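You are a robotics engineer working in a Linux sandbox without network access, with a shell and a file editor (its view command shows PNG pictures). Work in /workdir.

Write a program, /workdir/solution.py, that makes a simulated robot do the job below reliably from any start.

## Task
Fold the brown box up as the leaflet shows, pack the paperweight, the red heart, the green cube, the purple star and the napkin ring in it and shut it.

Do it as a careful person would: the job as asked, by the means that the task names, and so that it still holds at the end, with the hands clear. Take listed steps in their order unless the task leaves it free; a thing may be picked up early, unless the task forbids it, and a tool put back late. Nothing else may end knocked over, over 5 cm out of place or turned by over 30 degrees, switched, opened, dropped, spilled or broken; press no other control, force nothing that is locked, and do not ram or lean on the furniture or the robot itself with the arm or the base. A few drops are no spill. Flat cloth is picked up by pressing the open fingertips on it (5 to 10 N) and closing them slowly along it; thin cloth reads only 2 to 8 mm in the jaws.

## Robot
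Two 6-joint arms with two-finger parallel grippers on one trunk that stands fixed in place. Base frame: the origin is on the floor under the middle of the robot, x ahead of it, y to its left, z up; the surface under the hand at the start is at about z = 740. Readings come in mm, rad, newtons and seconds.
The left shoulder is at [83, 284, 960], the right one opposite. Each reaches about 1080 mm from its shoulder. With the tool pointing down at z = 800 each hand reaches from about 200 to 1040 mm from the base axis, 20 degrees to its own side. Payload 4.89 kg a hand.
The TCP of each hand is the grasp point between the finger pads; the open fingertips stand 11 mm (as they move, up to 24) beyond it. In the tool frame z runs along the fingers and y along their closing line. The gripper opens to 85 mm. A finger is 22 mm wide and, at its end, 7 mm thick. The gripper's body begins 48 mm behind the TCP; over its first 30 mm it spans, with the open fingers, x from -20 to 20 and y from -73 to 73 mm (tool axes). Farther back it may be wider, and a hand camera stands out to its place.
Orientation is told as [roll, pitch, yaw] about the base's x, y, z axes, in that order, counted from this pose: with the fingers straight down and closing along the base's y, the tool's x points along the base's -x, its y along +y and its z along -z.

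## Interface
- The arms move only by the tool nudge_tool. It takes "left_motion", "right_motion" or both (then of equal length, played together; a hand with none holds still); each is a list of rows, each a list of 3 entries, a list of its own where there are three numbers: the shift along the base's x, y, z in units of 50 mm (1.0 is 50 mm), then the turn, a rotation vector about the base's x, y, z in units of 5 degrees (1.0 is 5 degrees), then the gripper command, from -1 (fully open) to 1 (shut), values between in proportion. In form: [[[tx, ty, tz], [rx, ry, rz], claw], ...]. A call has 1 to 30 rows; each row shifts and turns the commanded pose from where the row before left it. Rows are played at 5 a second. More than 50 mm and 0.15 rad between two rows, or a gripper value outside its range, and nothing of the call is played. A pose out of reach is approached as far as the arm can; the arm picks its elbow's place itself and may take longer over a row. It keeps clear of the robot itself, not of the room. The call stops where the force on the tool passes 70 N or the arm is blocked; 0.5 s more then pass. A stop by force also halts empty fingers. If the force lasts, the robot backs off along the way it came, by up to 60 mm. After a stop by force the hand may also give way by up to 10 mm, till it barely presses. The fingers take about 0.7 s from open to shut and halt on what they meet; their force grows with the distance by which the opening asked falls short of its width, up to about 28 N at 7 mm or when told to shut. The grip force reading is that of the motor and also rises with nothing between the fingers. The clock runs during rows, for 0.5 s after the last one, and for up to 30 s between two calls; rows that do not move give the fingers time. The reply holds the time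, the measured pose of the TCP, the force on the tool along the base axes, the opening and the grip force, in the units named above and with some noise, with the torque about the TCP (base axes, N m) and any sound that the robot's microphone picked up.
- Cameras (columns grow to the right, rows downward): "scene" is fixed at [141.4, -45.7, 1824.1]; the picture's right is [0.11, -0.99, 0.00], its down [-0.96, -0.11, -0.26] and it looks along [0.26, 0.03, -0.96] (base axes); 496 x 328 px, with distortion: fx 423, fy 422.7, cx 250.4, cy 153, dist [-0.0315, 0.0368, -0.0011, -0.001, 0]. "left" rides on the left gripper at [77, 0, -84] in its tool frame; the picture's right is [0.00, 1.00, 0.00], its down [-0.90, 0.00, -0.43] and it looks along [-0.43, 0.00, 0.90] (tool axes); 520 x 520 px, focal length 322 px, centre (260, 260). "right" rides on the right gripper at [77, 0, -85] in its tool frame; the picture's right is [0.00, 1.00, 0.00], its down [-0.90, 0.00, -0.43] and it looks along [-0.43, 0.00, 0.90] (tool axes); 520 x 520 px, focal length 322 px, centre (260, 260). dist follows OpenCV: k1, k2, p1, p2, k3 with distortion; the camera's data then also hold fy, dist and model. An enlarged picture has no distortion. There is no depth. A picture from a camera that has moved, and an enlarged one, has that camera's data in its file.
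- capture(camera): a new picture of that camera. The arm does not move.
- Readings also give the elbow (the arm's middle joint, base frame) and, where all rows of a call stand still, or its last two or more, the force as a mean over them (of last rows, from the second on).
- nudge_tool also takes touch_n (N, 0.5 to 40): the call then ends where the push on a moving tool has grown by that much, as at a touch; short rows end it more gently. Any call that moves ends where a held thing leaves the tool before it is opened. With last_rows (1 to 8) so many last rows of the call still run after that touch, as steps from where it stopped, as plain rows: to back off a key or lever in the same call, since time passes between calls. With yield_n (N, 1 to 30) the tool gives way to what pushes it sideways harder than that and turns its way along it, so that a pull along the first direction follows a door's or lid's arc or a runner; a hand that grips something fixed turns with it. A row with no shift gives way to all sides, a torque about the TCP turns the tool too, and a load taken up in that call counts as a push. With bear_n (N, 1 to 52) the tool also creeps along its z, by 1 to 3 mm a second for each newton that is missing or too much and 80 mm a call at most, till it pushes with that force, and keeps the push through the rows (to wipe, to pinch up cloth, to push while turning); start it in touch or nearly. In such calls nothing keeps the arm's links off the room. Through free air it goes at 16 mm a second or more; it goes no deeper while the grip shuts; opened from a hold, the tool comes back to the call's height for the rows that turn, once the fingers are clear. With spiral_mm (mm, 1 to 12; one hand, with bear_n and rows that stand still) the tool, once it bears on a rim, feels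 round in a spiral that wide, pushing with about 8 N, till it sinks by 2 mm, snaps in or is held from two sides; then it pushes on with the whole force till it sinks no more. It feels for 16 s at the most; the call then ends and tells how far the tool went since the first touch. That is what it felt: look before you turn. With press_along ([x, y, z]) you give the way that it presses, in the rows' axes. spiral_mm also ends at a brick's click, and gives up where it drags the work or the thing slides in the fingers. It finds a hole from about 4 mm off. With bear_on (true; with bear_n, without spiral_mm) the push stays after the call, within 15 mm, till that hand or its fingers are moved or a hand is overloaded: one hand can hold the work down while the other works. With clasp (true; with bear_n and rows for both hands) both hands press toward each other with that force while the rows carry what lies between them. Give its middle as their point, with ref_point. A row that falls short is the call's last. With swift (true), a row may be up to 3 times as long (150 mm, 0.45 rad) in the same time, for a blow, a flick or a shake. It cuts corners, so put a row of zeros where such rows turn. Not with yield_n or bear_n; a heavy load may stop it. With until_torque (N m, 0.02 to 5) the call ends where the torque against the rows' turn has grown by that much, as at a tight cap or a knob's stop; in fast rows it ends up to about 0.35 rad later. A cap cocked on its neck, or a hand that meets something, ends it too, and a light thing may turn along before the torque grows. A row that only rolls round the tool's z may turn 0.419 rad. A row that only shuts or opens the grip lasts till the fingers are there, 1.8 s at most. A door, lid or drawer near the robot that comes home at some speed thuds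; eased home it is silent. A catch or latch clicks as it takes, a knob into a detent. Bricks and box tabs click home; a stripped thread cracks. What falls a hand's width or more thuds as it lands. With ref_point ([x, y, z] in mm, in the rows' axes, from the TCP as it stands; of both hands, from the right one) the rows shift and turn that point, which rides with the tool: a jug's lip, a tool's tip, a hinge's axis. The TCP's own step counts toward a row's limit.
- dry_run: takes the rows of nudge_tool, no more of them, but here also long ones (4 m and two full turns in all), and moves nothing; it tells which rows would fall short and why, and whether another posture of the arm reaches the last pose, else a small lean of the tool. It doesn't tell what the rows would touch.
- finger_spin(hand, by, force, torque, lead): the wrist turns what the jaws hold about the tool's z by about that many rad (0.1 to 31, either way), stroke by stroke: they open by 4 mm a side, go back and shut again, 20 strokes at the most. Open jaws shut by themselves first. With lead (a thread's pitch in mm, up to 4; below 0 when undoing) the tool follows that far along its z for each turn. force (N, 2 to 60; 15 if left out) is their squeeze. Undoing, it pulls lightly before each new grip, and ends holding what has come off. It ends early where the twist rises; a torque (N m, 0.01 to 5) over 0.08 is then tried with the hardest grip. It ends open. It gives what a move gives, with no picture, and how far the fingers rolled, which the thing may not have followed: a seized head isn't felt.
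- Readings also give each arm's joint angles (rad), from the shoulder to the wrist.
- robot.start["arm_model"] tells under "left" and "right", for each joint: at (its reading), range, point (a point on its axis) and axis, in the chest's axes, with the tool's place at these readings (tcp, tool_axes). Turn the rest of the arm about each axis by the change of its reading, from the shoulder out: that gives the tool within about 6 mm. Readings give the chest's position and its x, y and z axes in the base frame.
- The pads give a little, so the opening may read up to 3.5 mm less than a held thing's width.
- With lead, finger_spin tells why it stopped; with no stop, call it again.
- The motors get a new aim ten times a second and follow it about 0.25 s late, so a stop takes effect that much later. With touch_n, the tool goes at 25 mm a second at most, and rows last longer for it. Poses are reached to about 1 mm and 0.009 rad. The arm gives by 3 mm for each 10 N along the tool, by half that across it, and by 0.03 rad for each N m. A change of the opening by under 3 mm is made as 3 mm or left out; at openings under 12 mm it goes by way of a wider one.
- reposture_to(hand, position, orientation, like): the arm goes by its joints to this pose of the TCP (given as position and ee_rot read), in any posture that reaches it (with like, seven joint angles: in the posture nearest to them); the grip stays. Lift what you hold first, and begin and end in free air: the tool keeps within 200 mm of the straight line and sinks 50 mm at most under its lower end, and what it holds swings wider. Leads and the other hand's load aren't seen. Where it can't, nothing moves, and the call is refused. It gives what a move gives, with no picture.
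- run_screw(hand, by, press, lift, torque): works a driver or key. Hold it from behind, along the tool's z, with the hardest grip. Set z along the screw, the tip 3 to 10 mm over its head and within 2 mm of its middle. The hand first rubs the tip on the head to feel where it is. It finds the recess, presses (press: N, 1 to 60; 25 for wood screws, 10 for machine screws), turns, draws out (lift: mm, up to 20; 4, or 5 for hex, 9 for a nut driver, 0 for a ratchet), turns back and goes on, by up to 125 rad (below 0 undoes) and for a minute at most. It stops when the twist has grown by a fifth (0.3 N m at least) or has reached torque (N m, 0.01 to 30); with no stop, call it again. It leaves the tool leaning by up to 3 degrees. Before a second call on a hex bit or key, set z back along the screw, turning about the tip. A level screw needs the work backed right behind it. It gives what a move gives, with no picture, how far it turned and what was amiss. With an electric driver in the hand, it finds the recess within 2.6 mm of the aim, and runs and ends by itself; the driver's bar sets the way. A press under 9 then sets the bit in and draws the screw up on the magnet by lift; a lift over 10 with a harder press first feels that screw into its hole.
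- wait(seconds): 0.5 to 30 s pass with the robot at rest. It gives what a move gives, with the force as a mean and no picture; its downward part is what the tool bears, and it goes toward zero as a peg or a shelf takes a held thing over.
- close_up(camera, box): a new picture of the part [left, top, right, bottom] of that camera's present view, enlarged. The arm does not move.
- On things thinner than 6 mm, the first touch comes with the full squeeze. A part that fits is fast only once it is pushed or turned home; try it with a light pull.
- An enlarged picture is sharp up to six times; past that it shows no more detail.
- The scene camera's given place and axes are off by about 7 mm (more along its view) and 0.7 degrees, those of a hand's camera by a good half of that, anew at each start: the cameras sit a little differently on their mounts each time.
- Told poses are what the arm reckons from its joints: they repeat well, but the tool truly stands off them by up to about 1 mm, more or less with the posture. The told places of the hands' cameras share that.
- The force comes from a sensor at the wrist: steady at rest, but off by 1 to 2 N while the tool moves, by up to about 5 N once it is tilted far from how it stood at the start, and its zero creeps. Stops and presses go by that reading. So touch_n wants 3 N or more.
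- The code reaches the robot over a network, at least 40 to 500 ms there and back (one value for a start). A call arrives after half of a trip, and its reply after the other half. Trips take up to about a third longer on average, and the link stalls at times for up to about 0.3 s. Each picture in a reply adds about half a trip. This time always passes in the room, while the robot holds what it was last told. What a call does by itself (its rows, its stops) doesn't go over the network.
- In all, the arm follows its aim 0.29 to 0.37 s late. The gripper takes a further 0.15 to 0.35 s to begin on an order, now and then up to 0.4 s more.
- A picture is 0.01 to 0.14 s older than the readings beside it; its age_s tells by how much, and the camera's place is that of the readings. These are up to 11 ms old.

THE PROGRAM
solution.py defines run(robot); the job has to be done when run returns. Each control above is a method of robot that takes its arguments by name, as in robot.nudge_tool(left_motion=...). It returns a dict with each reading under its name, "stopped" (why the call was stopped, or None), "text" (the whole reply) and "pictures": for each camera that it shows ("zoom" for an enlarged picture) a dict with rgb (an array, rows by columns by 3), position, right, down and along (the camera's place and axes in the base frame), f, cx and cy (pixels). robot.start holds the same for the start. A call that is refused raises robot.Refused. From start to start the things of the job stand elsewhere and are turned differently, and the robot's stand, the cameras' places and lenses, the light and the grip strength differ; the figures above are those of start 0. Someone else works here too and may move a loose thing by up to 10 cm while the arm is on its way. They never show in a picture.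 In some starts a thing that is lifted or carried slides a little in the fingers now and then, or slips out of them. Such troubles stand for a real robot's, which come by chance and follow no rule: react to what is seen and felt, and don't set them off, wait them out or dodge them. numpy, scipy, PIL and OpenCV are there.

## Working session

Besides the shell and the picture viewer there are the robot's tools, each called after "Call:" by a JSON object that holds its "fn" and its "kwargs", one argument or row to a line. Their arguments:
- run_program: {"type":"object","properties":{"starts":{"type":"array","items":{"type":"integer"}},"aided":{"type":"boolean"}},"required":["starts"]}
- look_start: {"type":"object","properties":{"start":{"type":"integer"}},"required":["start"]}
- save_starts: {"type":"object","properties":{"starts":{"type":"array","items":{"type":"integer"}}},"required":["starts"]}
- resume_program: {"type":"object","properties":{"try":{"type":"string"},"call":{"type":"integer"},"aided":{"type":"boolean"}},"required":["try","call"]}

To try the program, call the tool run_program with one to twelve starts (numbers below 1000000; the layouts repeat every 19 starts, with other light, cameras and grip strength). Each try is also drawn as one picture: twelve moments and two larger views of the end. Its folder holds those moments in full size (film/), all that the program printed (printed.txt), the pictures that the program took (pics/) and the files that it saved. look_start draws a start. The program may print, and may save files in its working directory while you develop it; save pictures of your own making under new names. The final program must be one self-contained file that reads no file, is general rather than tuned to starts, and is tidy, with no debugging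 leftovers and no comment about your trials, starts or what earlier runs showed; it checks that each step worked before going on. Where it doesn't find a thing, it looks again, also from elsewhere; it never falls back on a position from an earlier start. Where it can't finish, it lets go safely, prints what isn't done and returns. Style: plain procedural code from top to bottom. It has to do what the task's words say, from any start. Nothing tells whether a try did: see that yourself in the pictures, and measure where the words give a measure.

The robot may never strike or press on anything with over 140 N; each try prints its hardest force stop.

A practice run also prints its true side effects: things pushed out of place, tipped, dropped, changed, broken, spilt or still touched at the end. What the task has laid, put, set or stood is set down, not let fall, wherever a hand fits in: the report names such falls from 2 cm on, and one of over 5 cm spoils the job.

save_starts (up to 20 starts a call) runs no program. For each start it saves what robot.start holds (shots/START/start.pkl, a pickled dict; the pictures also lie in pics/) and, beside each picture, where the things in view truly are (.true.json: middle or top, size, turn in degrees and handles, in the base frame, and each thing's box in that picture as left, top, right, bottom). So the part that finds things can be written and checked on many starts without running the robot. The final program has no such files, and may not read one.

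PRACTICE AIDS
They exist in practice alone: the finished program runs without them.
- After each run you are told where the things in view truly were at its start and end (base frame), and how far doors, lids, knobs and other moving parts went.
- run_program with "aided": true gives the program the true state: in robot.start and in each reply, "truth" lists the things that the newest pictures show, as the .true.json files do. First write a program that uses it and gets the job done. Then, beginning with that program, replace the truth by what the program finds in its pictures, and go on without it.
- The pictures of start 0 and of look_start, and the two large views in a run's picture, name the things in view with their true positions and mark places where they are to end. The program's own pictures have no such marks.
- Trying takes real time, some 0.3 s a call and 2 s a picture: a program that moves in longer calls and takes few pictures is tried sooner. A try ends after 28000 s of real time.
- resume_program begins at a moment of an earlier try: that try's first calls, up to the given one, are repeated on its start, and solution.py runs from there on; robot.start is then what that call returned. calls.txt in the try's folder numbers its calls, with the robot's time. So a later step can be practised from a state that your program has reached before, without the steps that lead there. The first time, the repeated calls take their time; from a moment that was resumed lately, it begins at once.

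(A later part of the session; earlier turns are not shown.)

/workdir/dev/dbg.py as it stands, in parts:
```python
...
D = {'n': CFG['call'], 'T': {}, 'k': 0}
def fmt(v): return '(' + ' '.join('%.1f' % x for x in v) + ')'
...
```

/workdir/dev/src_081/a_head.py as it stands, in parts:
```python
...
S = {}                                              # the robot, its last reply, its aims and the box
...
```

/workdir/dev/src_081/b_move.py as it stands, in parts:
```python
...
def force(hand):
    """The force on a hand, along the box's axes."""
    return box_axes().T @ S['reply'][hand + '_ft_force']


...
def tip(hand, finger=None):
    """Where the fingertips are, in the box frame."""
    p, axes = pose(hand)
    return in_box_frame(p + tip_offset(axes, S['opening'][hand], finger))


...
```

Call:
{"fn": "run_program", "kwargs": {
  "starts": [1913,1910,3800,3801,3802,3803,3804,3805,3806,3807,3808,3809]
}}

```text
start 1913: the program ran to its end; ended at 967 s after 364 calls; force stops 0; side effects: none; picture: runs/081_start1913/film.png
truly, at the start (base frame, mm): brown box middle [550.0, -73.0, 741.0], turned -154.0 degrees; paperweight middle [550.0, 355.0, 757.0], turned 106.0 degrees; brown box inside top [551.0, -74.0, 743.0], turned -154.0 degrees; red heart middle [530.0, 270.0, 757.0], turned 117.0 degrees; green cube middle [466.0, 331.0, 762.0], turned 128.0 degrees; purple star middle [443.0, 244.0, 757.0], turned 139.0 degrees; napkin ring middle [381.0, 306.0, 759.0], turned 150.0 degrees; brown box back wall middle [601.0, -179.0, 741.0], turned to -0.0 degrees (shut 90.0, open 0.0); brown box right side middle [448.0, -122.0, 741.0], turned to 0.0 degrees (shut 90.0, open 0.0); brown box left side middle [652.0, -23.0, 741.0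], turned to 0.0 degrees (shut 90.0, open 0.0); brown box front wall middle [498.0, 34.0, 741.0], turned to -0.0 degrees (shut 90.0, open 0.0); brown box right back ear middle [500.0, -228.0, 741.0], turned to 0.0 degrees (shut 90.0, open 0.0); brown box left back ear middle [703.0, -129.0, 741.0], turned to 0.0 degrees (shut 90.0, open 0.0); brown box wall top middle [485.0, 60.0, 741.0], turned to -0.0 degrees (shut 90.0, open 0.0); brown box right front ear middle [397.0, -17.0, 741.0], turned to -0.0 degrees (shut 90.0, open 0.0); brown box left front ear middle [600.0, 82.0, 741.0], turned to -0.0 degrees (shut 90.0, open 0.0)
truly, at the end (base frame, mm): brown box middle [450.0, -259.0, 741.0], turned -179.0 degrees; small carrying board middle [476.0, 294.0, 744.0], turned 106.0 degrees; brown box back wall middle [452.0, -352.0, 768.0], turned to 87.8 degrees (shut 90.0, open 0.0)
truly, parts that move: brown box back wall turns from 90 (shut) to 0 (open) degrees: -0 at the start, -0.2 to 90.5 on the way, 87.8 at the end; brown box right side turns from 90 (shut) to 0 (open) degrees: 0 at the start, 0 to 145 on the way, 89.5 at the end; brown box left side turns from 90 (shut) to 0 (open) degrees: 0 at the start, 0 to 146.4 on the way, 89.5 at the end; brown box front wall turns from 90 (shut) to 0 (open) degrees: -0 at the start, -0 to 91.8 on the way, 89.5 at the end; brown box right back ear turns from 90 (shut) to 0 (open) degrees: 0 at the start, -24.2 to 158.8 on the way, 90.3 at the end; brown box left back ear turns from 90 (shut) to 0 (open) degrees: 0 at the start, -27.9 to 157.2 on the way, 90.4 at the end; brown box wall top turns from 90 (shut) to 0 (open) degrees: -0 at the start, -0 to 92.5 on the way, 86.5 at the end; brown box right front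 ear turns from 90 (shut) to 0 (open) degrees: -0 at the start, -24.2 to 158.8 on the way, 89.6 at the end
The box is folded, packed and shut.

start 1910: the program ran to its end; ended at 996 s after 369 calls; force stops 0; side effects: none; picture: runs/081_start1910/film.png
truly, at the start (base frame, mm): brown box middle [499.0, -239.0, 741.0], turned 155.0 degrees; paperweight middle [390.0, 87.0, 757.0], turned -8.0 degrees; brown box inside top [499.0, -241.0, 743.0], turned 155.0 degrees; red heart middle [321.0, 140.0, 757.0], turned 3.0 degrees; green cube middle [403.0, 174.0, 762.0], turned 14.0 degrees; purple star middle [333.0, 230.0, 757.0], turned 25.0 degrees; napkin ring middle [415.0, 261.0, 759.0], turned 36.0 degrees; box leaflet middle [797.0, -197.0, 873.0], turned -77.0 degrees; brown box left side middle [602.0, -286.0, 741.0], turned to 0.0 degrees (shut 90.0, open 0.0); brown box left front ear middle [651.0, -179.0, 741.0], turned to -0.0 degrees (shut 90.0, open 0.0); brown box left back ear middle [553.0, -393.0, 741.0], turned to 0.0 degrees (shut 90.0, open 0.0); teal t-shirt middle [707.0, 469.0, 786.0], its own corners (two of the hem, then the upper outer ends) [[712.0, 496.0, 786.0], [614.0, 458.0, 741.0], [690.0, 495.0, 741.0], [780.0, 349.0, 741.0]], the middle of its top edge [695.0, 440.0, 747.0], 12% lying open; brown box front wall middle [549.0, -131.0, 741.0], turned to -0.0 degrees (shut 90.0, open 0.0); brown box wall top middle [561.0, -104.0, 741.0], turned to -0.0 degrees (shut 90.0, open 0.0); brown box back wall middle [450.0, -347.0, 741.0], turned to -0.0 degrees (shut 90.0, open 0.0); brown box inner wall middle [573.0, -77.0, 741.0], turned to -0.0 degrees (shut 90.0, open 0.0)
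truly, at the end (base frame, mm): brown box middle [452.0, -262.0, 741.0], turned -179.0 degrees; small carrying board middle [365.0, 179.0, 744.0], turned -8.0 degrees; brown box back wall middle [454.0, -355.0, 768.0], turned to 87.7 degrees (shut 90.0, open 0.0)
truly, parts that move: brown box left side turns from 90 (shut) to 0 (open) degrees: 0 at the start, 0 to 146 on the way, 89.4 at the end; brown box left front ear turns from 90 (shut) to 0 (open) degrees: -0 at the start, -26.8 to 160 on the way, 89.6 at the end; brown box left back ear turns from 90 (shut) to 0 (open) degrees: 0 at the start, -26.8 to 158.6 on the way, 89.6 at the end; brown box front wall turns from 90 (shut) to 0 (open) degrees: -0 at the start, -0.1 to 93.1 on the way, 89.5 at the end; brown box wall top turns from 90 (shut) to 0 (open) degrees: -0 at the start, -0 to 91.9 on the way, 86.5 at the end; brown box back wall turns from 90 (shut) to 0 (open) degrees: -0 at the start, -0.3 to 90.5 on the way, 87.7 at the end; brown box inner wall turns from 90 (shut) to 0 (open) degrees: -0 at the start, -0 to 122.7 on the way, 92.7 at the end; brown box lid flap turns from 90 (shut) to 0 (open) degrees: 0 at the start, 0 to 104.4 on the way, 86.5 at the end
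The box is folded, packed and shut.

start 3800: the program ran to its end; ended at 958 s after 368 calls; force stops 0; side effects: none; picture: runs/081_start3800/film.png
truly, at the start (base frame, mm): brown box middle [476.0, -155.0, 741.0], turned -176.0 degrees; paperweight middle [362.0, 334.0, 757.0], turned -172.0 degrees; brown box inside top [476.0, -157.0, 743.0], turned -176.0 degrees; red heart middle [443.0, 301.0, 757.0], turned -161.0 degrees; green cube middle [375.0, 246.0, 762.0], turned -150.0 degrees; purple star middle [458.0, 212.0, 757.0], turned -139.0 degrees; napkin ring middle [387.0, 159.0, 759.0], turned -128.0 degrees; teal t-shirt middle [707.0, 568.0, 786.0], its own corners (two of the hem, then the upper outer ends) [[712.0, 596.0, 786.0], [614.0, 558.0, 741.0], [690.0, 594.0, 741.0], [780.0, 449.0, 741.0]], the middle of its top edge [695.0, 539.0, 747.0], 12% lying open; brown box left front ear middle [581.0, -31.0, 741.0], turned to -0.0 degrees (shut 90.0, open 0.0); brown box left side middle [589.0, -148.0, 741.0], turned to 0.0 degrees (shut 90.0, open 0.0); brown box front wall middle [468.0, -37.0, 741.0], turned to -0.0 degrees (shut 90.0, open 0.0); box leaflet middle [794.0, -71.0, 873.0], turned -85.0 degrees; brown box wall top middle [466.0, -8.0, 741.0], turned to -0.0 degrees (shut 90.0, open 0.0); brown box inner wall middle [464.0, 22.0, 741.0], turned to -0.0 degrees (shut 90.0, open 0.0); brown box left back ear middle [596.0, -265.0, 741.0], turned to 0.0 degrees (shut 90.0, open 0.0); brown box right front ear middle [356.0, -45.0, 741.0], turned to -0.0 degrees (shut 90.0, open 0.0)
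truly, at the end (base frame, mm): brown box middle [454.0, -259.0, 741.0], turned -179.0 degrees; small carrying board middle [412.0, 252.0, 744.0], turned -172.0 degrees; brown box back wall middle [456.0, -351.0, 768.0], turned to 88.0 degrees (shut 90.0, open 0.0); brown box right back ear middle [398.0, -347.0, 768.0], turned to 92.1 degrees (shut 90.0, open 0.0)
truly, parts that move: brown box left front ear turns from 90 (shut) to 0 (open) degrees: -0 at the start, -27.9 to 157.3 on the way, 89.6 at the end; brown box left side turns from 90 (shut) to 0 (open) degrees: 0 at the start, 0 to 146.7 on the way, 89.3 at the end; brown box front wall turns from 90 (shut) to 0 (open) degrees: -0 at the start, -0 to 92.8 on the way, 89.5 at the end; brown box wall top turns from 90 (shut) to 0 (open) degrees: -0 at the start, -0 to 92.2 on the way, 86.7 at the end; brown box inner wall turns from 90 (shut) to 0 (open) degrees: -0 at the start, -0 to 122.6 on the way, 92.5 at the end; brown box left back ear turns from 90 (shut) to 0 (open) degrees: 0 at the start, -27.9 to 157.1 on the way, 90.6 at the end; brown box right front ear turns from 90 (shut) to 0 (open) degrees: -0 at the start, -13.3 to 161.2 on the way, 89.6 at the end; brown box lid flap turns from 90 (shut) to 0 (open) degrees: 0 at the start, 0 to 106.6 on the way, 87.3 at the end
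The box is folded, packed and shut.

start 3801: the program ran to its end; ended at 918 s after 387 calls; force stops 0; side effects: none; picture: runs/081_start3801/film.png
truly, at the start (base frame, mm): brown box middle [503.0, -207.0, 741.0], turned 161.0 degrees; paperweight middle [374.0, 239.0, 757.0], turned -144.0 degrees; brown box inside top [503.0, -209.0, 743.0], turned 161.0 degrees; red heart middle [461.0, 249.0, 757.0], turned -133.0 degrees; green cube middle [426.0, 168.0, 762.0], turned -122.0 degrees; purple star middle [516.0, 177.0, 757.0], turned -111.0 degrees; napkin ring middle [478.0, 97.0, 759.0], turned -100.0 degrees; brown box left front ear middle [648.0, -133.0, 741.0], turned to -0.0 degrees (shut 90.0, open 0.0); brown box front wall middle [542.0, -96.0, 741.0], turned to -0.0 degrees (shut 90.0, open 0.0); brown box wall top middle [551.0, -67.0, 741.0], turned to -0.0 degrees (shut 90.0, open 0.0); brown box left side middle [610.0, -244.0, 741.0], turned to 0.0 degrees (shut 90.0, open 0.0); brown box inner wall middle [561.0, -39.0, 741.0], turned to -0.0 degrees (shut 90.0, open 0.0); box leaflet middle [857.0, -127.0, 873.0], turned -108.0 degrees; brown box right front ear middle [435.0, -60.0, 741.0], turned to -0.0 degrees (shut 90.0, open 0.0); teal t-shirt middle [707.0, 469.0, 786.0], its own corners (two of the hem, then the upper outer ends) [[712.0, 496.0, 786.0], [614.0, 458.0, 741.0], [690.0, 495.0, 741.0], [780.0, 349.0, 741.0]], the middle of its top edge [695.0, 440.0, 747.0], 12% lying open; brown box left back ear middle [572.0, -355.0, 741.0], turned to 0.0 degrees (shut 90.0, open 0.0)
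truly, at the end (base frame, mm): brown box middle [451.0, -258.0, 741.0], turned -180.0 degrees; small carrying board middle [457.0, 191.0, 744.0], turned -144.0 degrees; brown box back wall middle [452.0, -350.0, 768.0], turned to 87.6 degrees (shut 90.0, open 0.0)
truly, parts that move: brown box left front ear turns from 90 (shut) to 0 (open) degrees: -0 at the start, -26.2 to 159.2 on the way, 89.6 at the end; brown box front wall turns from 90 (shut) to 0 (open) degrees: -0 at the start, -0 to 93.3 on the way, 89.5 at the end; brown box wall top turns from 90 (shut) to 0 (open) degrees: -0 at the start, -0 to 91.2 on the way, 85.5 at the end; brown box left side turns from 90 (shut) to 0 (open) degrees: 0 at the start, 0 to 145.8 on the way, 89.4 at the end; brown box inner wall turns from 90 (shut) to 0 (open) degrees: -0 at the start, -0 to 122.7 on the way, 93.7 at the end; brown box right front ear turns from 90 (shut) to 0 (open) degrees: -0 at the start, -16.6 to 158.5 on the way, 89.6 at the end; brown box left back ear turns from 90 (shut) to 0 (open) degrees: 0 at the start, -26.2 to 158.2 on the way, 89.6 at the end; brown box lid flap turns from 90 (shut) to 0 (open) degrees: 0 at the start, 0 to 106.3 on the way, 86.9 at the end
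The box is folded, packed and shut.

start 3802: the program ran to its end; ended at 934 s after 370 calls; force stops 0; side effects: none; picture: runs/081_start3802/film.png
truly, at the start (base frame, mm): brown box middle [413.0, -248.0, 741.0], turned -169.0 degrees; paperweight middle [491.0, 208.0, 757.0], turned 128.0 degrees; brown box inside top [414.0, -250.0, 743.0], turned -169.0 degrees; red heart middle [503.0, 121.0, 757.0], turned 139.0 degrees; green cube middle [421.0, 154.0, 762.0], turned 150.0 degrees; purple star middle [432.0, 64.0, 757.0], turned 161.0 degrees; napkin ring middle [351.0, 100.0, 759.0], turned 172.0 degrees; box leaflet middle [806.0, -243.0, 873.0], turned -100.0 degrees; brown box left back ear middle [546.0, -343.0, 741.0], turned to 0.0 degrees (shut 90.0, open 0.0); brown box left side middle [525.0, -227.0, 741.0], turned to -0.0 degrees (shut 90.0, open 0.0); teal t-shirt middle [707.0, 468.0, 786.0], its own corners (two of the hem, then the upper outer ends) [[712.0, 496.0, 786.0], [614.0, 458.0, 741.0], [690.0, 494.0, 741.0], [780.0, 349.0, 741.0]], the middle of its top edge [695.0, 439.0, 747.0], 12% lying open; brown box left lid wing middle [558.0, -460.0, 741.0], turned to 0.0 degrees (shut 90.0, open 0.0); brown box back wall middle [435.0, -364.0, 741.0], turned to -0.0 degrees (shut 90.0, open 0.0); small carrying board middle [444.0, 124.0, 744.0], turned 128.0 degrees; brown box left front ear middle [503.0, -112.0, 741.0], turned to -0.0 degrees (shut 90.0, open 0.0); brown box lid middle [456.0, -475.0, 741.0], turned to 0.0 degrees (shut 90.0, open 0.0)
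truly, at the end (base frame, mm): brown box middle [456.0, -258.0, 741.0], turned -178.0 degrees; small carrying board middle [444.0, 124.0, 744.0], turned 128.0 degrees; brown box back wall middle [459.0, -351.0, 768.0], turned to 87.7 degrees (shut 90.0, open 0.0)
truly, parts that move: brown box left back ear turns from 90 (shut) to 0 (open) degrees: 0 at the start, -23.5 to 158.1 on the way, 89.8 at the end; brown box left side turns from 90 (shut) to 0 (open) degrees: -0 at the start, -0 to 144.8 on the way, 89.4 at the end; brown box left lid wing turns from 90 (shut) to 0 (open) degrees: 0 at the start, 0 to 153.9 on the way, 90 at the end; brown box back wall turns from 90 (shut) to 0 (open) degrees: -0 at the start, -0.2 to 90.5 on the way, 87.7 at the end; brown box left front ear turns from 90 (shut) to 0 (open) degrees: -0 at the start, -23.6 to 158.3 on the way, 89.6 at the end; brown box lid turns from 90 (shut) to 0 (open) degrees: 0 at the start, -1.3 to 93.3 on the way, 93.3 at the end; brown box lid flap turns from 90 (shut) to 0 (open) degrees: 0 at the start, 0 to 105.1 on the way, 86.5 at the end; brown box right lid wing turns from 90 (shut) to 0 (open) degrees: 0 at the start, 0 to 154.3 on the way, 90.3 at the end
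The box is folded, packed and shut.

start 3803: the program ran to its end; ended at 207 s after 72 calls; force stops 1, the hardest at 70 N; side effects: none; picture: runs/081_start3803/film.png
truly, at the start (base frame, mm): brown box middle [436.0, -164.0, 741.0], turned -172.0 degrees; paperweight middle [517.0, 177.0, 757.0], turned 46.0 degrees; brown box inside top [436.0, -166.0, 743.0], turned -172.0 degrees; red heart middle [433.0, 152.0, 757.0], turned 57.0 degrees; green cube middle [453.0, 238.0, 762.0], turned 68.0 degrees; purple star middle [366.0, 214.0, 757.0], turned 79.0 degrees; napkin ring middle [389.0, 299.0, 759.0], turned 90.0 degrees; box leaflet middle [791.0, -82.0, 873.0], turned -93.0 degrees; teal t-shirt middle [707.0, 518.0, 786.0], its own corners (two of the hem, then the upper outer ends) [[712.0, 546.0, 786.0], [614.0, 508.0, 741.0], [690.0, 544.0, 741.0], [780.0, 399.0, 741.0]], the middle of its top edge [695.0, 489.0, 747.0], 12% lying open; brown box left side middle [548.0, -149.0, 741.0], turned to 0.0 degrees (shut 90.0, open 0.0); brown box left front ear middle [532.0, -32.0, 741.0], turned to -0.0 degrees (shut 90.0, open 0.0); brown box left back ear middle [564.0, -265.0, 741.0], turned to 0.0 degrees (shut 90.0, open 0.0); brown box front wall middle [420.0, -47.0, 741.0], turned to -0.0 degrees (shut 90.0, open 0.0); brown box wall top middle [415.0, -18.0, 741.0], turned to -0.0 degrees (shut 90.0, open 0.0); brown box back wall middle [452.0, -281.0, 741.0], turned to -0.0 degrees (shut 90.0, open 0.0); brown box inner wall middle [411.0, 12.0, 741.0], turned to -0.0 degrees (shut 90.0, open 0.0)
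truly, at the end (base frame, mm): brown box middle [448.0, -259.0, 741.0], turned -179.0 degrees; paperweight middle [517.0, 177.0, 757.0], turned 46.0 degrees; brown box inside top [448.0, -261.0, 743.0], turned -179.0 degrees; red heart middle [433.0, 152.0, 757.0], turned 57.0 degrees; green cube middle [453.0, 238.0, 762.0], turned 68.0 degrees; purple star middle [366.0, 214.0, 757.0], turned 79.0 degrees; napkin ring middle [389.0, 299.0, 759.0], turned 90.0 degrees; small carrying board middle [427.0, 211.0, 744.0], turned 46.0 degrees; brown box lid flap middle [456.0, -599.0, 742.0], turned to 0.0 degrees (shut 90.0, open 0.0); brown box lid middle [453.0, -491.0, 741.0], turned to -0.0 degrees (shut 90.0, open 0.0); brown box right lid wing middle [351.0, -497.0, 742.0], turned to 0.2 degrees (shut 90.0, open 0.0); brown box left lid wing middle [556.0, -492.0, 742.0], turned to 0.0 degrees (shut 90.0, open 0.0); brown box left back ear middle [545.0, -374.0, 767.0], turned to -10.3 degrees (shut 90.0, open 0.0); brown box back wall middle [451.0, -378.0, 741.0], turned to 0.0 degrees (shut 90.0, open 0.0); brown box right back ear middle [338.0, -380.0, 742.0], turned to 0.2 degrees (shut 90.0, open 0.0)
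truly, parts that move: brown box left side turns from 90 (shut) to 0 (open) degrees: 0 at the start, 0 to 145.5 on the way, 84.9 at the end; brown box left front ear turns from 90 (shut) to 0 (open) degrees: -0 at the start, -25.4 to -0 on the way, -10.4 at the end; brown box left back ear turns from 90 (shut) to 0 (open) degrees: 0 at the start, -25.4 to 0 on the way, -10.3 at the end; brown box front wall turns from 90 (shut) to 0 (open) degrees: -0 at the start, -0 to 0.3 on the way, 0.3 at the end; brown box wall top turns from 90 (shut) to 0 (open) degrees: -0 at the start, -0 to -0 on the way, -0 at the end; brown box back wall turns from 90 (shut) to 0 (open) degrees: -0 at the start, -0.2 to 0.1 on the way, 0 at the end; brown box inner wall turns from 90 (shut) to 0 (open) degrees: -0 at the start, -0 to -0 on the way, -0 at the end; brown box lid flap turns from 90 (shut) to 0 (open) degrees: 0 at the start, 0 to 0 on the way, 0 at the end
Stopped, because a hand was stopped: stopped in row 3 (left hand): the force on the tool passed its limit at 70 N (the readings are from after the stop); the commanded pose is now the measured one.
Not done: folding the sides up, folding the ears in, folding the front wall up, rolling the inner wall in, locking its tabs, folding the back wall up, folding the wings and the flap in, setting the box on its floor, packing the things, shutting the lid.

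start 3804: the program ran to its end; ended at 985 s after 366 calls; force stops 0; side effects: none; picture: runs/081_start3804/film.png
truly, at the start (base frame, mm): brown box middle [436.0, -138.0, 741.0], turned 173.0 degrees; paperweight middle [501.0, 179.0, 757.0], turned -144.0 degrees; brown box inside top [436.0, -140.0, 743.0], turned 173.0 degrees; red heart middle [587.0, 190.0, 757.0], turned -133.0 degrees; green cube middle [553.0, 109.0, 762.0], turned -122.0 degrees; purple star middle [643.0, 117.0, 757.0], turned -111.0 degrees; napkin ring middle [605.0, 38.0, 759.0], turned -100.0 degrees; brown box left side middle [548.0, -151.0, 741.0], turned to 0.0 degrees (shut 90.0, open 0.0); box leaflet middle [757.0, -274.0, 873.0], turned -84.0 degrees; small carrying board middle [583.0, 131.0, 744.0], turned -144.0 degrees; brown box left back ear middle [534.0, -268.0, 741.0], turned to 0.0 degrees (shut 90.0, open 0.0); brown box left front ear middle [562.0, -35.0, 741.0], turned to -0.0 degrees (shut 90.0, open 0.0); brown box back wall middle [422.0, -255.0, 741.0], turned to -0.0 degrees (shut 90.0, open 0.0); brown box inner wall middle [457.0, 38.0, 741.0], turned to -0.0 degrees (shut 90.0, open 0.0); brown box front wall middle [450.0, -20.0, 741.0], turned to -0.0 degrees (shut 90.0, open 0.0); brown box wall top middle [453.0, 9.0, 741.0], turned to -0.0 degrees (shut 90.0, open 0.0)
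truly, at the end (base frame, mm): brown box middle [456.0, -258.0, 741.0], turned -177.0 degrees; small carrying board middle [584.0, 131.0, 744.0], turned -144.0 degrees; brown box right back ear middle [403.0, -348.0, 768.0], turned to 91.5 degrees (shut 90.0, open 0.0); brown box back wall middle [460.0, -351.0, 768.0], turned to 87.9 degrees (shut 90.0, open 0.0); teal t-shirt middle [657.0, 418.0, 786.0], its own corners (two of the hem, then the upper outer ends) [[662.0, 446.0, 786.0], [564.0, 408.0, 741.0], [640.0, 445.0, 741.0], [730.0, 299.0, 741.0]], the middle of its top edge [645.0, 390.0, 747.0], 12% lying open
truly, parts that move: brown box left side turns from 90 (shut) to 0 (open) degrees: 0 at the start, 0 to 145.6 on the way, 89.4 at the end; brown box left back ear turns from 90 (shut) to 0 (open) degrees: 0 at the start, -25.7 to 157.9 on the way, 90.4 at the end; brown box left front ear turns from 90 (shut) to 0 (open) degrees: -0 at the start, -25.7 to 159.4 on the way, 89.6 at the end; brown box back wall turns from 90 (shut) to 0 (open) degrees: -0 at the start, -0.2 to 90.5 on the way, 87.9 at the end; brown box inner wall turns from 90 (shut) to 0 (open) degrees: -0 at the start, -0 to 123.2 on the way, 93 at the end; brown box front wall turns from 90 (shut) to 0 (open) degrees: -0 at the start, -0 to 92.7 on the way, 89.5 at the end; brown box wall top turns from 90 (shut) to 0 (open) degrees: -0 at the start, -0 to 91.9 on the way, 86.2 at the end; brown box lid flap turns from 90 (shut) to 0 (open) degrees: 0 at the start, 0 to 106.3 on the way, 87 at the end
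The box is folded, packed and shut.

start 3805: the program ran to its end; ended at 960 s after 372 calls; force stops 0; side effects: none; picture: runs/081_start3805/film.png
truly, at the start (base frame, mm): brown box middle [496.0, -262.0, 741.0], turned 155.0 degrees; paperweight middle [507.0, 262.0, 757.0], turned 178.0 degrees; brown box inside top [495.0, -263.0, 743.0], turned 155.0 degrees; red heart middle [581.0, 216.0, 757.0], turned -171.0 degrees; green cube middle [504.0, 174.0, 762.0], turned -160.0 degrees; purple star middle [579.0, 125.0, 757.0], turned -149.0 degrees; napkin ring middle [501.0, 86.0, 759.0], turned -138.0 degrees; teal t-shirt middle [707.0, 468.0, 786.0], its own corners (two of the hem, then the upper outer ends) [[712.0, 496.0, 786.0], [614.0, 458.0, 741.0], [690.0, 494.0, 741.0], [780.0, 349.0, 741.0]], the middle of its top edge [695.0, 439.0, 747.0], 12% lying open; box leaflet middle [793.0, -172.0, 873.0], turned -84.0 degrees; small carrying board middle [542.0, 173.0, 744.0], turned 178.0 degrees; brown box left front ear middle [648.0, -204.0, 741.0], turned to -0.0 degrees (shut 90.0, open 0.0); brown box left side middle [598.0, -310.0, 741.0], turned to 0.0 degrees (shut 90.0, open 0.0); brown box front wall middle [546.0, -155.0, 741.0], turned to -0.0 degrees (shut 90.0, open 0.0); brown box wall top middle [559.0, -128.0, 741.0], turned to -0.0 degrees (shut 90.0, open 0.0); brown box inner wall middle [572.0, -101.0, 741.0], turned to -0.0 degrees (shut 90.0, open 0.0); brown box left back ear middle [548.0, -416.0, 741.0], turned to 0.0 degrees (shut 90.0, open 0.0)
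truly, at the end (base frame, mm): brown box middle [452.0, -255.0, 741.0], turned 180.0 degrees; small carrying board middle [542.0, 173.0, 744.0], turned 178.0 degrees; brown box back wall middle [452.0, -347.0, 768.0], turned to 87.7 degrees (shut 90.0, open 0.0)
truly, parts that move: brown box left front ear turns from 90 (shut) to 0 (open) degrees: -0 at the start, -26.5 to 157.6 on the way, 89.6 at the end; brown box left side turns from 90 (shut) to 0 (open) degrees: 0 at the start, 0 to 145.8 on the way, 89.4 at the end; brown box front wall turns from 90 (shut) to 0 (open) degrees: -0 at the start, -0 to 93 on the way, 89.5 at the end; brown box wall top turns from 90 (shut) to 0 (open) degrees: -0 at the start, -0 to 92.1 on the way, 86.7 at the end; brown box inner wall turns from 90 (shut) to 0 (open) degrees: -0 at the start, -0 to 121.8 on the way, 92.5 at the end; brown box left back ear turns from 90 (shut) to 0 (open) degrees: 0 at the start, -26.4 to 156.8 on the way, 89.5 at the end; brown box lid flap turns from 90 (shut) to 0 (open) degrees: 0 at the start, 0 to 106.5 on the way, 87 at the end; brown box left lid wing turns from 90 (shut) to 0 (open) degrees: 0 at the start, 0 to 155.9 on the way, 91.2 at the end
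The box is folded, packed and shut.

start 3806: the program ran to its end; ended at 958 s after 371 calls; force stops 0; side effects: none; picture: runs/081_start3806/film.png
truly, at the start (base frame, mm): brown box middle [458.0, -176.0, 741.0], turned 160.0 degrees; paperweight middle [431.0, 166.0, 757.0], turned 26.0 degrees; brown box inside top [457.0, -178.0, 743.0], turned 160.0 degrees; red heart middle [343.0, 171.0, 757.0], turned 37.0 degrees; green cube middle [392.0, 245.0, 762.0], turned 48.0 degrees; purple star middle [302.0, 252.0, 757.0], turned 59.0 degrees; napkin ring middle [353.0, 324.0, 759.0], turned 70.0 degrees; teal t-shirt middle [657.0, 518.0, 786.0], its own corners (two of the hem, then the upper outer ends) [[662.0, 546.0, 786.0], [564.0, 508.0, 741.0], [640.0, 544.0, 741.0], [730.0, 399.0, 741.0]], the middle of its top edge [645.0, 489.0, 747.0], 12% lying open; box leaflet middle [733.0, -212.0, 873.0], turned -99.0 degrees; brown box left side middle [564.0, -214.0, 741.0], turned to -0.0 degrees (shut 90.0, open 0.0); brown box left front ear middle [604.0, -104.0, 741.0], turned to -0.0 degrees (shut 90.0, open 0.0); brown box front wall middle [498.0, -65.0, 741.0], turned to -0.0 degrees (shut 90.0, open 0.0); brown box wall top middle [508.0, -37.0, 741.0], turned to -0.0 degrees (shut 90.0, open 0.0); brown box inner wall middle [518.0, -9.0, 741.0], turned to -0.0 degrees (shut 90.0, open 0.0); brown box left back ear middle [525.0, -325.0, 741.0], turned to 0.0 degrees (shut 90.0, open 0.0); brown box back wall middle [418.0, -287.0, 741.0], turned to -0.0 degrees (shut 90.0, open 0.0)
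truly, at the end (base frame, mm): brown box middle [451.0, -260.0, 741.0], turned -180.0 degrees; small carrying board middle [357.0, 228.0, 744.0], turned 26.0 degrees; brown box back wall middle [451.0, -352.0, 768.0], turned to 87.7 degrees (shut 90.0, open 0.0)
truly, parts that move: brown box left side turns from 90 (shut) to 0 (open) degrees: -0 at the start, -0 to 145.5 on the way, 89.5 at the end; brown box left front ear turns from 90 (shut) to 0 (open) degrees: -0 at the start, -25.4 to 159.3 on the way, 89.6 at the end; brown box front wall turns from 90 (shut) to 0 (open) degrees: -0 at the start, -0 to 91.8 on the way, 89.5 at the end; brown box wall top turns from 90 (shut) to 0 (open) degrees: -0 at the start, -0 to 92.4 on the way, 86.7 at the end; brown box inner wall turns from 90 (shut) to 0 (open) degrees: -0 at the start, -0 to 123.7 on the way, 92.6 at the end; brown box left back ear turns from 90 (shut) to 0 (open) degrees: 0 at the start, -25.4 to 159.1 on the way, 89.6 at the end; brown box back wall turns from 90 (shut) to 0 (open) degrees: -0 at the start, -0.2 to 90.6 on the way, 87.7 at the end; brown box lid flap turns from 90 (shut) to 0 (open) degrees: 0 at the start, 0 to 105.2 on the way, 86.5 at the end
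The box is folded, packed and shut.

start 3807: the program ran to its end; ended at 914 s after 372 calls; force stops 0; side effects: none; picture: runs/081_start3807/film.png
truly, at the start (base frame, mm): brown box middle [477.0, 54.0, 741.0], turned 178.0 degrees; paperweight middle [692.0, 328.0, 757.0], turned 70.0 degrees; brown box inside top [477.0, 53.0, 743.0], turned 178.0 degrees; red heart middle [626.0, 271.0, 757.0], turned 81.0 degrees; green cube middle [609.0, 358.0, 762.0], turned 92.0 degrees; purple star middle [539.0, 301.0, 757.0], turned 103.0 degrees; napkin ring middle [527.0, 388.0, 759.0], turned 114.0 degrees; brown box left back ear middle [586.0, -68.0, 741.0], turned to 0.0 degrees (shut 90.0, open 0.0); brown box left side middle [591.0, 50.0, 741.0], turned to 0.0 degrees (shut 90.0, open 0.0); brown box back wall middle [473.0, -64.0, 741.0], turned to -0.0 degrees (shut 90.0, open 0.0); box leaflet middle [780.0, -109.0, 873.0], turned -92.0 degrees; brown box left lid wing middle [571.0, -184.0, 741.0], turned to 0.0 degrees (shut 90.0, open 0.0); teal t-shirt middle [707.0, 618.0, 786.0], its own corners (two of the hem, then the upper outer ends) [[712.0, 646.0, 786.0], [614.0, 608.0, 741.0], [690.0, 644.0, 741.0], [780.0, 499.0, 741.0]], the middle of its top edge [695.0, 589.0, 747.0], 12% lying open; brown box lid middle [468.0, -177.0, 741.0], turned to 0.0 degrees (shut 90.0, open 0.0); brown box right back ear middle [360.0, -58.0, 741.0], turned to 0.0 degrees (shut 90.0, open 0.0); brown box left front ear middle [595.0, 167.0, 741.0], turned to -0.0 degrees (shut 90.0, open 0.0)
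truly, at the end (base frame, mm): brown box middle [449.0, -256.0, 741.0], turned -179.0 degrees; small carrying board middle [597.0, 323.0, 744.0], turned 70.0 degrees; brown box back wall middle [451.0, -349.0, 768.0], turned to 88.2 degrees (shut 90.0, open 0.0)
truly, parts that move: brown box left back ear turns from 90 (shut) to 0 (open) degrees: 0 at the start, -25.1 to 158.8 on the way, 90.2 at the end; brown box left side turns from 90 (shut) to 0 (open) degrees: 0 at the start, 0 to 145.4 on the way, 89.5 at the end; brown box back wall turns from 90 (shut) to 0 (open) degrees: -0 at the start, -1.4 to 90.5 on the way, 88.2 at the end; brown box left lid wing turns from 90 (shut) to 0 (open) degrees: 0 at the start, 0 to 155.3 on the way, 90.7 at the end; brown box lid turns from 90 (shut) to 0 (open) degrees: 0 at the start, -1.4 to 93.1 on the way, 93.1 at the end; brown box right back ear turns from 90 (shut) to 0 (open) degrees: 0 at the start, -24.6 to 158.8 on the way, 90.4 at the end; brown box left front ear turns from 90 (shut) to 0 (open) degrees: -0 at the start, -25.2 to 158.9 on the way, 89.6 at the end; brown box right side turns from 90 (shut) to 0 (open) degrees: 0 at the start, 0 to 145.2 on the way, 89.5 at the end
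The box is folded, packed and shut.

start 3808: the program ran to its end; ended at 907 s after 388 calls; force stops 0; side effects: none; picture: runs/081_start3808/film.png
truly, at the start (base frame, mm): brown box middle [455.0, -165.0, 741.0], turned 165.0 degrees; paperweight middle [495.0, 196.0, 757.0], turned 89.0 degrees; brown box inside top [454.0, -167.0, 743.0], turned 165.0 degrees; red heart middle [451.0, 121.0, 757.0], turned 100.0 degrees; green cube middle [407.0, 197.0, 762.0], turned 111.0 degrees; purple star middle [360.0, 120.0, 757.0], turned 122.0 degrees; napkin ring middle [319.0, 198.0, 759.0], turned 133.0 degrees; teal t-shirt middle [657.0, 468.0, 786.0], its own corners (two of the hem, then the upper outer ends) [[662.0, 496.0, 786.0], [564.0, 458.0, 741.0], [640.0, 494.0, 741.0], [730.0, 349.0, 741.0]], the middle of its top edge [645.0, 439.0, 747.0], 12% lying open; box leaflet middle [817.0, -134.0, 873.0], turned -83.0 degrees; brown box left side middle [564.0, -194.0, 741.0], turned to 0.0 degrees (shut 90.0, open 0.0); brown box left back ear middle [534.0, -307.0, 741.0], turned to 0.0 degrees (shut 90.0, open 0.0); brown box left front ear middle [594.0, -80.0, 741.0], turned to -0.0 degrees (shut 90.0, open 0.0); brown box left lid wing middle [495.0, -418.0, 741.0], turned to 0.0 degrees (shut 90.0, open 0.0); small carrying board middle [406.0, 159.0, 744.0], turned 89.0 degrees; brown box back wall middle [425.0, -279.0, 741.0], turned to -0.0 degrees (shut 90.0, open 0.0); brown box front wall middle [485.0, -50.0, 741.0], turned to -0.0 degrees (shut 90.0, open 0.0)
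truly, at the end (base frame, mm): brown box middle [453.0, -263.0, 741.0], turned 180.0 degrees; small carrying board middle [406.0, 159.0, 744.0], turned 89.0 degrees; brown box back wall middle [453.0, -355.0, 768.0], turned to 87.7 degrees (shut 90.0, open 0.0); brown box right back ear middle [396.0, -351.0, 768.0], turned to 89.6 degrees (shut 90.0, open 0.0)
truly, parts that move: brown box left side turns from 90 (shut) to 0 (open) degrees: 0 at the start, 0 to 146 on the way, 89.5 at the end; brown box left back ear turns from 90 (shut) to 0 (open) degrees: 0 at the start, -26.9 to 157.1 on the way, 89.5 at the end; brown box left front ear turns from 90 (shut) to 0 (open) degrees: -0 at the start, -27 to 159.3 on the way, 89.6 at the end; brown box left lid wing turns from 90 (shut) to 0 (open) degrees: 0 at the start, 0 to 155.2 on the way, 90.2 at the end; brown box back wall turns from 90 (shut) to 0 (open) degrees: -0 at the start, -0.5 to 90.5 on the way, 87.7 at the end; brown box front wall turns from 90 (shut) to 0 (open) degrees: -0 at the start, -0 to 93.2 on the way, 89.5 at the end; brown box lid flap turns from 90 (shut) to 0 (open) degrees: 0 at the start, 0 to 105.2 on the way, 85.9 at the end; brown box lid turns from 90 (shut) to 0 (open) degrees: 0 at the start, -1.4 to 93.9 on the way, 93.9 at the end
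The box is folded, packed and shut.

start 3809: the program ran to its end; ended at 869 s after 371 calls; force stops 0; side effects: none; picture: runs/081_start3809/film.png
truly, at the start (base frame, mm): brown box middle [404.0, -183.0, 741.0], turned -173.0 degrees; paperweight middle [375.0, 76.0, 757.0], turned -77.0 degrees; brown box inside top [404.0, -185.0, 743.0], turned -173.0 degrees; red heart middle [400.0, 159.0, 757.0], turned -66.0 degrees; green cube middle [460.0, 95.0, 762.0], turned -55.0 degrees; purple star middle [488.0, 181.0, 757.0], turned -44.0 degrees; napkin ring middle [546.0, 115.0, 759.0], turned -33.0 degrees; brown box left side middle [516.0, -170.0, 741.0], turned to 0.0 degrees (shut 90.0, open 0.0); brown box left back ear middle [530.0, -287.0, 741.0], turned to 0.0 degrees (shut 90.0, open 0.0); brown box back wall middle [418.0, -301.0, 741.0], turned to -0.0 degrees (shut 90.0, open 0.0); brown box left front ear middle [503.0, -54.0, 741.0], turned to -0.0 degrees (shut 90.0, open 0.0); brown box front wall middle [390.0, -66.0, 741.0], turned to -0.0 degrees (shut 90.0, open 0.0); brown box left lid wing middle [533.0, -405.0, 741.0], turned to 0.0 degrees (shut 90.0, open 0.0); small carrying board middle [452.0, 132.0, 744.0], turned -77.0 degrees; brown box wall top middle [387.0, -36.0, 741.0], turned to -0.0 degrees (shut 90.0, open 0.0); brown box lid middle [431.0, -413.0, 741.0], turned to 0.0 degrees (shut 90.0, open 0.0)
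truly, at the end (base frame, mm): brown box middle [455.0, -259.0, 741.0], turned -177.0 degrees; small carrying board middle [452.0, 132.0, 744.0], turned -77.0 degrees; brown box back wall middle [459.0, -351.0, 768.0], turned to 87.7 degrees (shut 90.0, open 0.0)
truly, parts that move: brown box left side turns from 90 (shut) to 0 (open) degrees: 0 at the start, 0 to 144.7 on the way, 89.4 at the end; brown box left back ear turns from 90 (shut) to 0 (open) degrees: 0 at the start, -23.2 to 158.3 on the way, 89.9 at the end; brown box back wall turns from 90 (shut) to 0 (open) degrees: -0 at the start, -0.2 to 90.5 on the way, 87.7 at the end; brown box left front ear turns from 90 (shut) to 0 (open) degrees: -0 at the start, -23.2 to 160.1 on the way, 89.6 at the end; brown box front wall turns from 90 (shut) to 0 (open) degrees: -0 at the start, -0.1 to 93 on the way, 89.5 at the end; brown box left lid wing turns from 90 (shut) to 0 (open) degrees: 0 at the start, 0 to 155.3 on the way, 90.7 at the end; brown box wall top turns from 90 (shut) to 0 (open) degrees: -0 at the start, -0 to 92 on the way, 86.4 at the end; brown box lid turns from 90 (shut) to 0 (open) degrees: 0 at the start, -1.3 to 93.2 on the way, 93.2 at the end
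The box is folded, packed and shut.
```

```bash
cd /workdir; sed -n 40,75p runs/081_start3803/calls.txt | cut -c1-220; ls runs/081_start3803 runs/081_start3803/film; cat dev/dbg.py
```

```text
40 111.6 s nudge_tool
41 112.0 s capture
42 114.3 s nudge_tool
43 116.8 s nudge_tool
44 121.1 s nudge_tool
45 124.2 s nudge_tool
46 124.6 s capture
47 129.3 s nudge_tool
48 133.8 s nudge_tool
49 137.3 s nudge_tool
50 142.0 s nudge_tool
51 145.9 s nudge_tool
52 147.9 s nudge_tool
53 152.2 s nudge_tool
54 152.7 s capture
55 156.6 s nudge_tool
56 161.0 s nudge_tool
57 166.0 s nudge_tool
58 167.9 s nudge_tool
59 169.6 s nudge_tool
60 174.0 s nudge_tool
61 174.5 s capture
62 179.5 s nudge_tool
63 181.7 s nudge_tool
64 183.2 s nudge_tool
65 185.5 s nudge_tool
66 187.0 s nudge_tool
67 189.4 s nudge_tool
68 192.0 s nudge_tool
69 197.4 s nudge_tool
70 199.7 s nudge_tool
71 202.2 s nudge_tool
72 206.8 s nudge_tool
runs/081_start3803:
calls.txt
film
film.png
pics
printed.txt
solution.py

runs/081_start3803/film:
00_0s.png
01_15s.png
02_38s.png
03_50s.png
04_68s.png
05_86s.png
06_97s.png
07_121s.png
08_137s.png
09_157s.png
10_189s.png
11_207s.png


# ================= practice only
import pickle, traceback, sys, types
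D = {'n': CFG['call'], 'T': {}, 'k': 0}
def fmt(v): return '(' + ' '.join('%.1f' % x for x in v) + ')'
def wrap_robot(robot):
    ns = types.SimpleNamespace(start=robot.start, Refused=robot.Refused)
    def mk(name):
        def f(**kw):
            r = getattr(robot, name)(**kw); D['n'] += 1
            if 'truth' in r:
                D['last'] = r['truth']
                for t in r['truth']: D['T'][t['name']] = t
            for l in r.get('text', '').splitlines():
                if 'heard' in l and 'click, click' not in l: print('   #%d' % D['n'], l[:80])
            if r.get('stopped') and 'as much as' not in r['stopped'] and CFG['stops']: print('   #%d' % D['n'], r['stopped'][:62])
            return r
        return f
    for name in ('nudge_tool', 'capture', 'wait', 'close_up', 'dry_run', 'reposture_to'): setattr(ns, name, mk(name))
    return ns
ABB = {'left side': 'FS', 'right side': 'NS', 'left wing': 'FWg', 'right wing': 'NWg'}
def tru():
    if 'last' not in D: return ''
    a = {t['name'][10:]: t['now'] for t in D['last'] if 'moves' in t}
    b = D['T'].get('brown box')
    s = 'true %d %d %d t%s ' % (b['centre'][0], b['centre'][1], b['yaw'] % 360 - 180, b['tilt']) if b else ''
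    return s + ' '.join('%s=%.0f' % (''.join(x[0] for x in k.split()).upper(), v) for k, v in sorted(a.items()) if abs(v) > 1.5 and (not CFG['only'] or any(o in k for o in CFG['only'])))
def ang(tag=''):
    S['robot'].capture(camera='right'); print('  ', tag, tru())
def save_look(im, tag=''):
    im = im.copy(); cv2.putText(im, tag, (4, 16), 0, 0.55, (0, 255, 255), 2); D['k'] += 1; cv2.imwrite('look_%03d.png' % D['k'], im)
def draw(pic, box):
    im = pic['rgb'][..., ::-1].copy(); _, _, px, n = outline(pic, box)
    if len(px):
        for p, s in zip(px, find_edges(pic, px, n, 3)): cv2.circle(im, (int(p[0] * 16), int(p[1] * 16)), 14, (0, 255, 0) if abs(s) < 1.5 else (0, 0, 255), -1, cv2.LINE_AA, 4)
    return im
def scene(tag='', size=420, c=(0, -60, 30)):
    if 'sc' not in D: D['sc'] = S['robot'].capture(camera='scene')['pictures']['scene']
    sc = D['sc']; d = box_origin() + box_axes() @ c - sc['position']; z = d @ sc['along']
    q = vec(sc['cx'] + sc['f'] * (d @ sc['right']) / z, sc['cy'] + sc['f'] * (d @ sc['down']) / z); k = size / 2 * sc['f'] / z
    b = [max(0, q[0] - 1.5 * k), max(0, q[1] - k), min(496, q[0] + 1.5 * k), min(328, q[1] + k)]
    save_look(S['robot'].close_up(camera='scene', box=[int(x) for x in b])['pictures']['zoom']['rgb'][..., ::-1], tag)
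def cam(hand, tag=''): save_look(S['robot'].capture(camera=hand)['pictures'][hand]['rgb'][..., ::-1], tag)
_picture = picture
def picture(hand):
    D['pic'] = _picture(hand); return D['pic']
_look = look_at_box
def look_at_box(hand, *a, **kw):
    try: return _look(hand, *a, **kw)
    finally:
        b = S['box']; save_look(draw(D['pic'], b), '#%d' % D['n'])
        if CFG['looks'] or b['share'] < 0.68: print('  look %d %s %.1f %.1f %.1f' % (D['k'], hand[0], b['x'], b['y'], b['yaw']), *['%s=%.0f' % (k, b[k]) for k in kw.get('loose', ())], 'q %.2f/%d' % (b['share'], b['points']), '|', tru())
_hook = hook_up
def hook_up(hand, crease, out, *a, **kw):
    n = D['n']; r = _hook(hand, crease, out, *a, **kw)
    if not r or D['n'] - n > 16: print('  hook', r, '#%d..%d' % (n, D['n']), fmt(tip(hand, out)), fmt(force(hand)))
    return r
_sight = sight
def sight(pic, name):
    r = _sight(pic, name)
    if pic['position'][2] < 1250:
        t = D['T'].get(name)
        if CFG['looks'] > 1 or not r or r['share'] < 0.65: print('  sight', name[-5:], 'none' if r is None else '%s %.2f' % (fmt(r['middle'][:2] - (t['centre'][:2] if t else 0)), r['share']))
        im = pic['rgb'][..., ::-1].copy(); c = project(pic, r['middle'] if r else S['places'][name]); c = np.clip(c, 80, 440).astype(int)
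        im = cv2.resize(im[c[1] - 80:c[1] + 80, c[0] - 80:c[0] + 80], None, fx=2, fy=2)
        if r:
            m = np.zeros((320, 320), np.uint8); q = np.clip(np.int32((project(pic, r['points'] + UP * (6 + THINGS[name][1])) - c + 80) * 2), 0, 319); m[q[:, 1], q[:, 0]] = 1
            cv2.drawContours(im, cv2.findContours(cv2.morphologyEx(m, cv2.MORPH_CLOSE, np.ones((5, 5))), 0, 1)[0], -1, (0, 255, 255), 1)
            cv2.putText(im, '%.2f' % r['share'], (4, 20), 0, 0.7, (0, 0, 0), 2)
        D['s'] = D.get('s', 0) + 1; cv2.imwrite('sight_%03d.png' % D['s'], im)
    return r
_grip = choose_grip
def choose_grip(name, seen, play):
    r = _grip(name, seen, play); D['grip'] = r
    if depth_in_box(r[0]) > -60: print('  grip', name, fmt(r[0][:2]), 'side', fmt(r[1][:2]), 'w %.0f room %.0f #%d' % (r[2], room(r[0], np.cross(UP, r[1]), r[2] + play, obstacles_to(name)), D['n']))
    return r
_set = set_in_box
def set_in_box(name):
    w = S['reply']['left_width']; n = D['n']
    try: return _set(name)
    finally:
        if abs(D['grip'][2] - w) > 3 or CFG['looks'] or not 4 < tip('left')[2] < 11: print('  %s planned %.1f got %.1f calls %d..%d tip %s' % (name, D['grip'][2], w, n, D['n'], fmt(tip('left'))))
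SHOW = {'fold_sides': ['x', 'y', 'yaw'], 'fold_ears': ['x', 'y', 'yaw', 'far side', 'near side'], 'roll_inner_wall': ['front'], 'fold_wings_and_flap': ['floor'], 'set_tray_down': ['far wing', 'near wing', 'flap'], 'pack_things': ['back']}
def run(robot):
    if 'left_position' not in robot.start: robot.start.update(robot.wait(seconds=0.5)); D['n'] += 1
    begin(wrap_robot(robot))
    if CFG['state']: S.update(pickle.loads(CFG['state']))
    try:
        for name in CFG['steps']:
            pickle.dump((D['n'], {k: v for k, v in S.items() if k not in ('robot', 'reply')}), open('state_%s.pkl' % name, 'wb'))
            print('==', name[:16], '#%d' % D['n'], *['%s=%.0f' % (k, S['box'][k]) for k in SHOW.get(name, ())], tru() if name == 'fold_back_wall' else '')
            globals()[name]()
        pickle.dump((D['n'], {k: v for k, v in S.items() if k not in ('robot', 'reply')}), open('state_end.pkl', 'wb'))
        print('== end #%d t=%.0f' % (D['n'], S['reply']['time']))
    except Exception:
        print(' < '.join(l.strip()[20:] for l in traceback.format_exc().splitlines()[::-1] if 'File' in l), traceback.format_exc().splitlines()[-1]); print('#%d' % D['n'], {h: (fmt(tip(h)), fmt(force(h))) for h in ARM_FOOT}); scene('failed')
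_lid = fit_lid
def fit_lid(pics, box):
    b = _lid(pics, box)
    for p in pics: save_look(draw(p, b), '#%d' % D['n'])
    print('  lid fit %.0f/%.0f/%.0f:%d,%.2f' % (b['back'], b['lid'], b['flap'], b['points'], b['share']), tru())
    return b
_hold = hold_down
def hold_down(hand, point, *a, **kw):
    n = D['n']; was = np.linalg.norm(tip(hand) - point); _hold(hand, point, *a, **kw)
    if D['n'] - n > 12 or CFG['looks'] or np.linalg.norm(tip(hand) - point) > 11 or (D['n'] > n and was < 60) or S['reply'][hand + '_width'] > S['opening'][hand] + 3: print('  hold', hand, '#%d..%d' % (n, D['n']), 'was %.0f' % was, fmt(tip(hand) - point), 'w %.0f' % S['reply'][hand + '_width'])
_ffp = fold_flat_panel
def fold_flat_panel(name, *a):
    try: _ffp(name, *a)
    finally:
        if 'side' in name: print('  ', name[:4], '%.0f' % S['box'][name], 'L', fmt(tip('left') - V * 55), 'w %.0f f %.0f' % (S['reply']['left_width'], force('left')[2]))
```

View /workdir/runs/081_start3803/film.png

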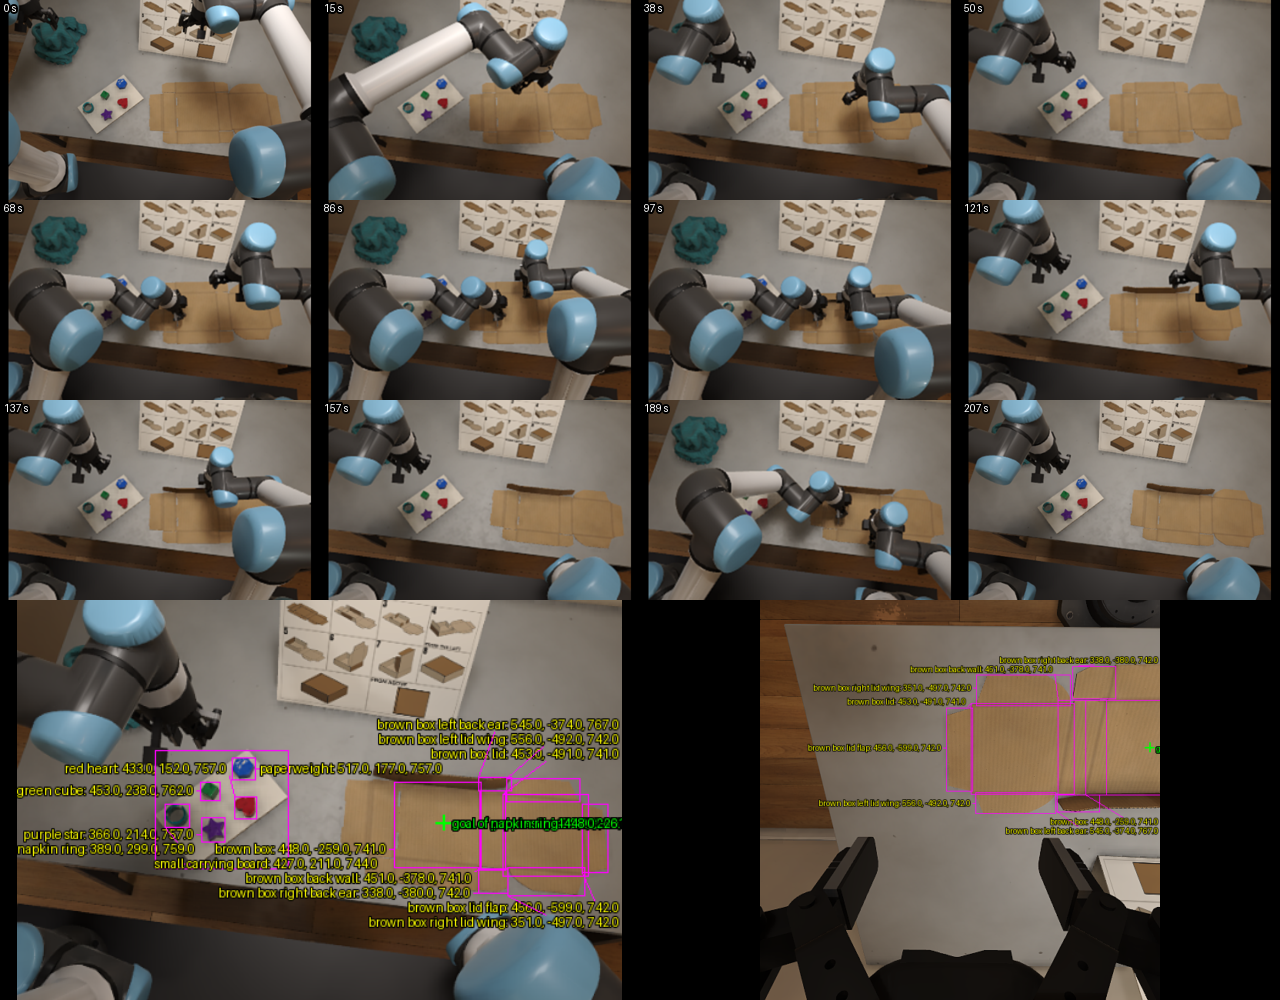

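```bash
cd /workdir && cat > dev/x16.py <<'E'
_move = move
def move(left=(), right=(), **kw):
    n = D['n']
    try: return _move(left, right, **kw)
    finally:
        if D['n'] >= 52:
            r = S['reply']
            print('#%d' % D['n'], 'L' * bool(left) + 'R' * bool(right), *kw, 'L', fmt(tip('left')), fmt(force('left')), 'w%.0f g%.0f' % (r['left_width'], r['left_gripper_force']), 'R', fmt(tip('right', -U)), fmt(force('right')), (r['stopped'] or '')[:50])
E
python3 dev/build.py survey:fold_sides looks=1 stops=1 only=zzz x=x16.py
```

```text
(no output)
```

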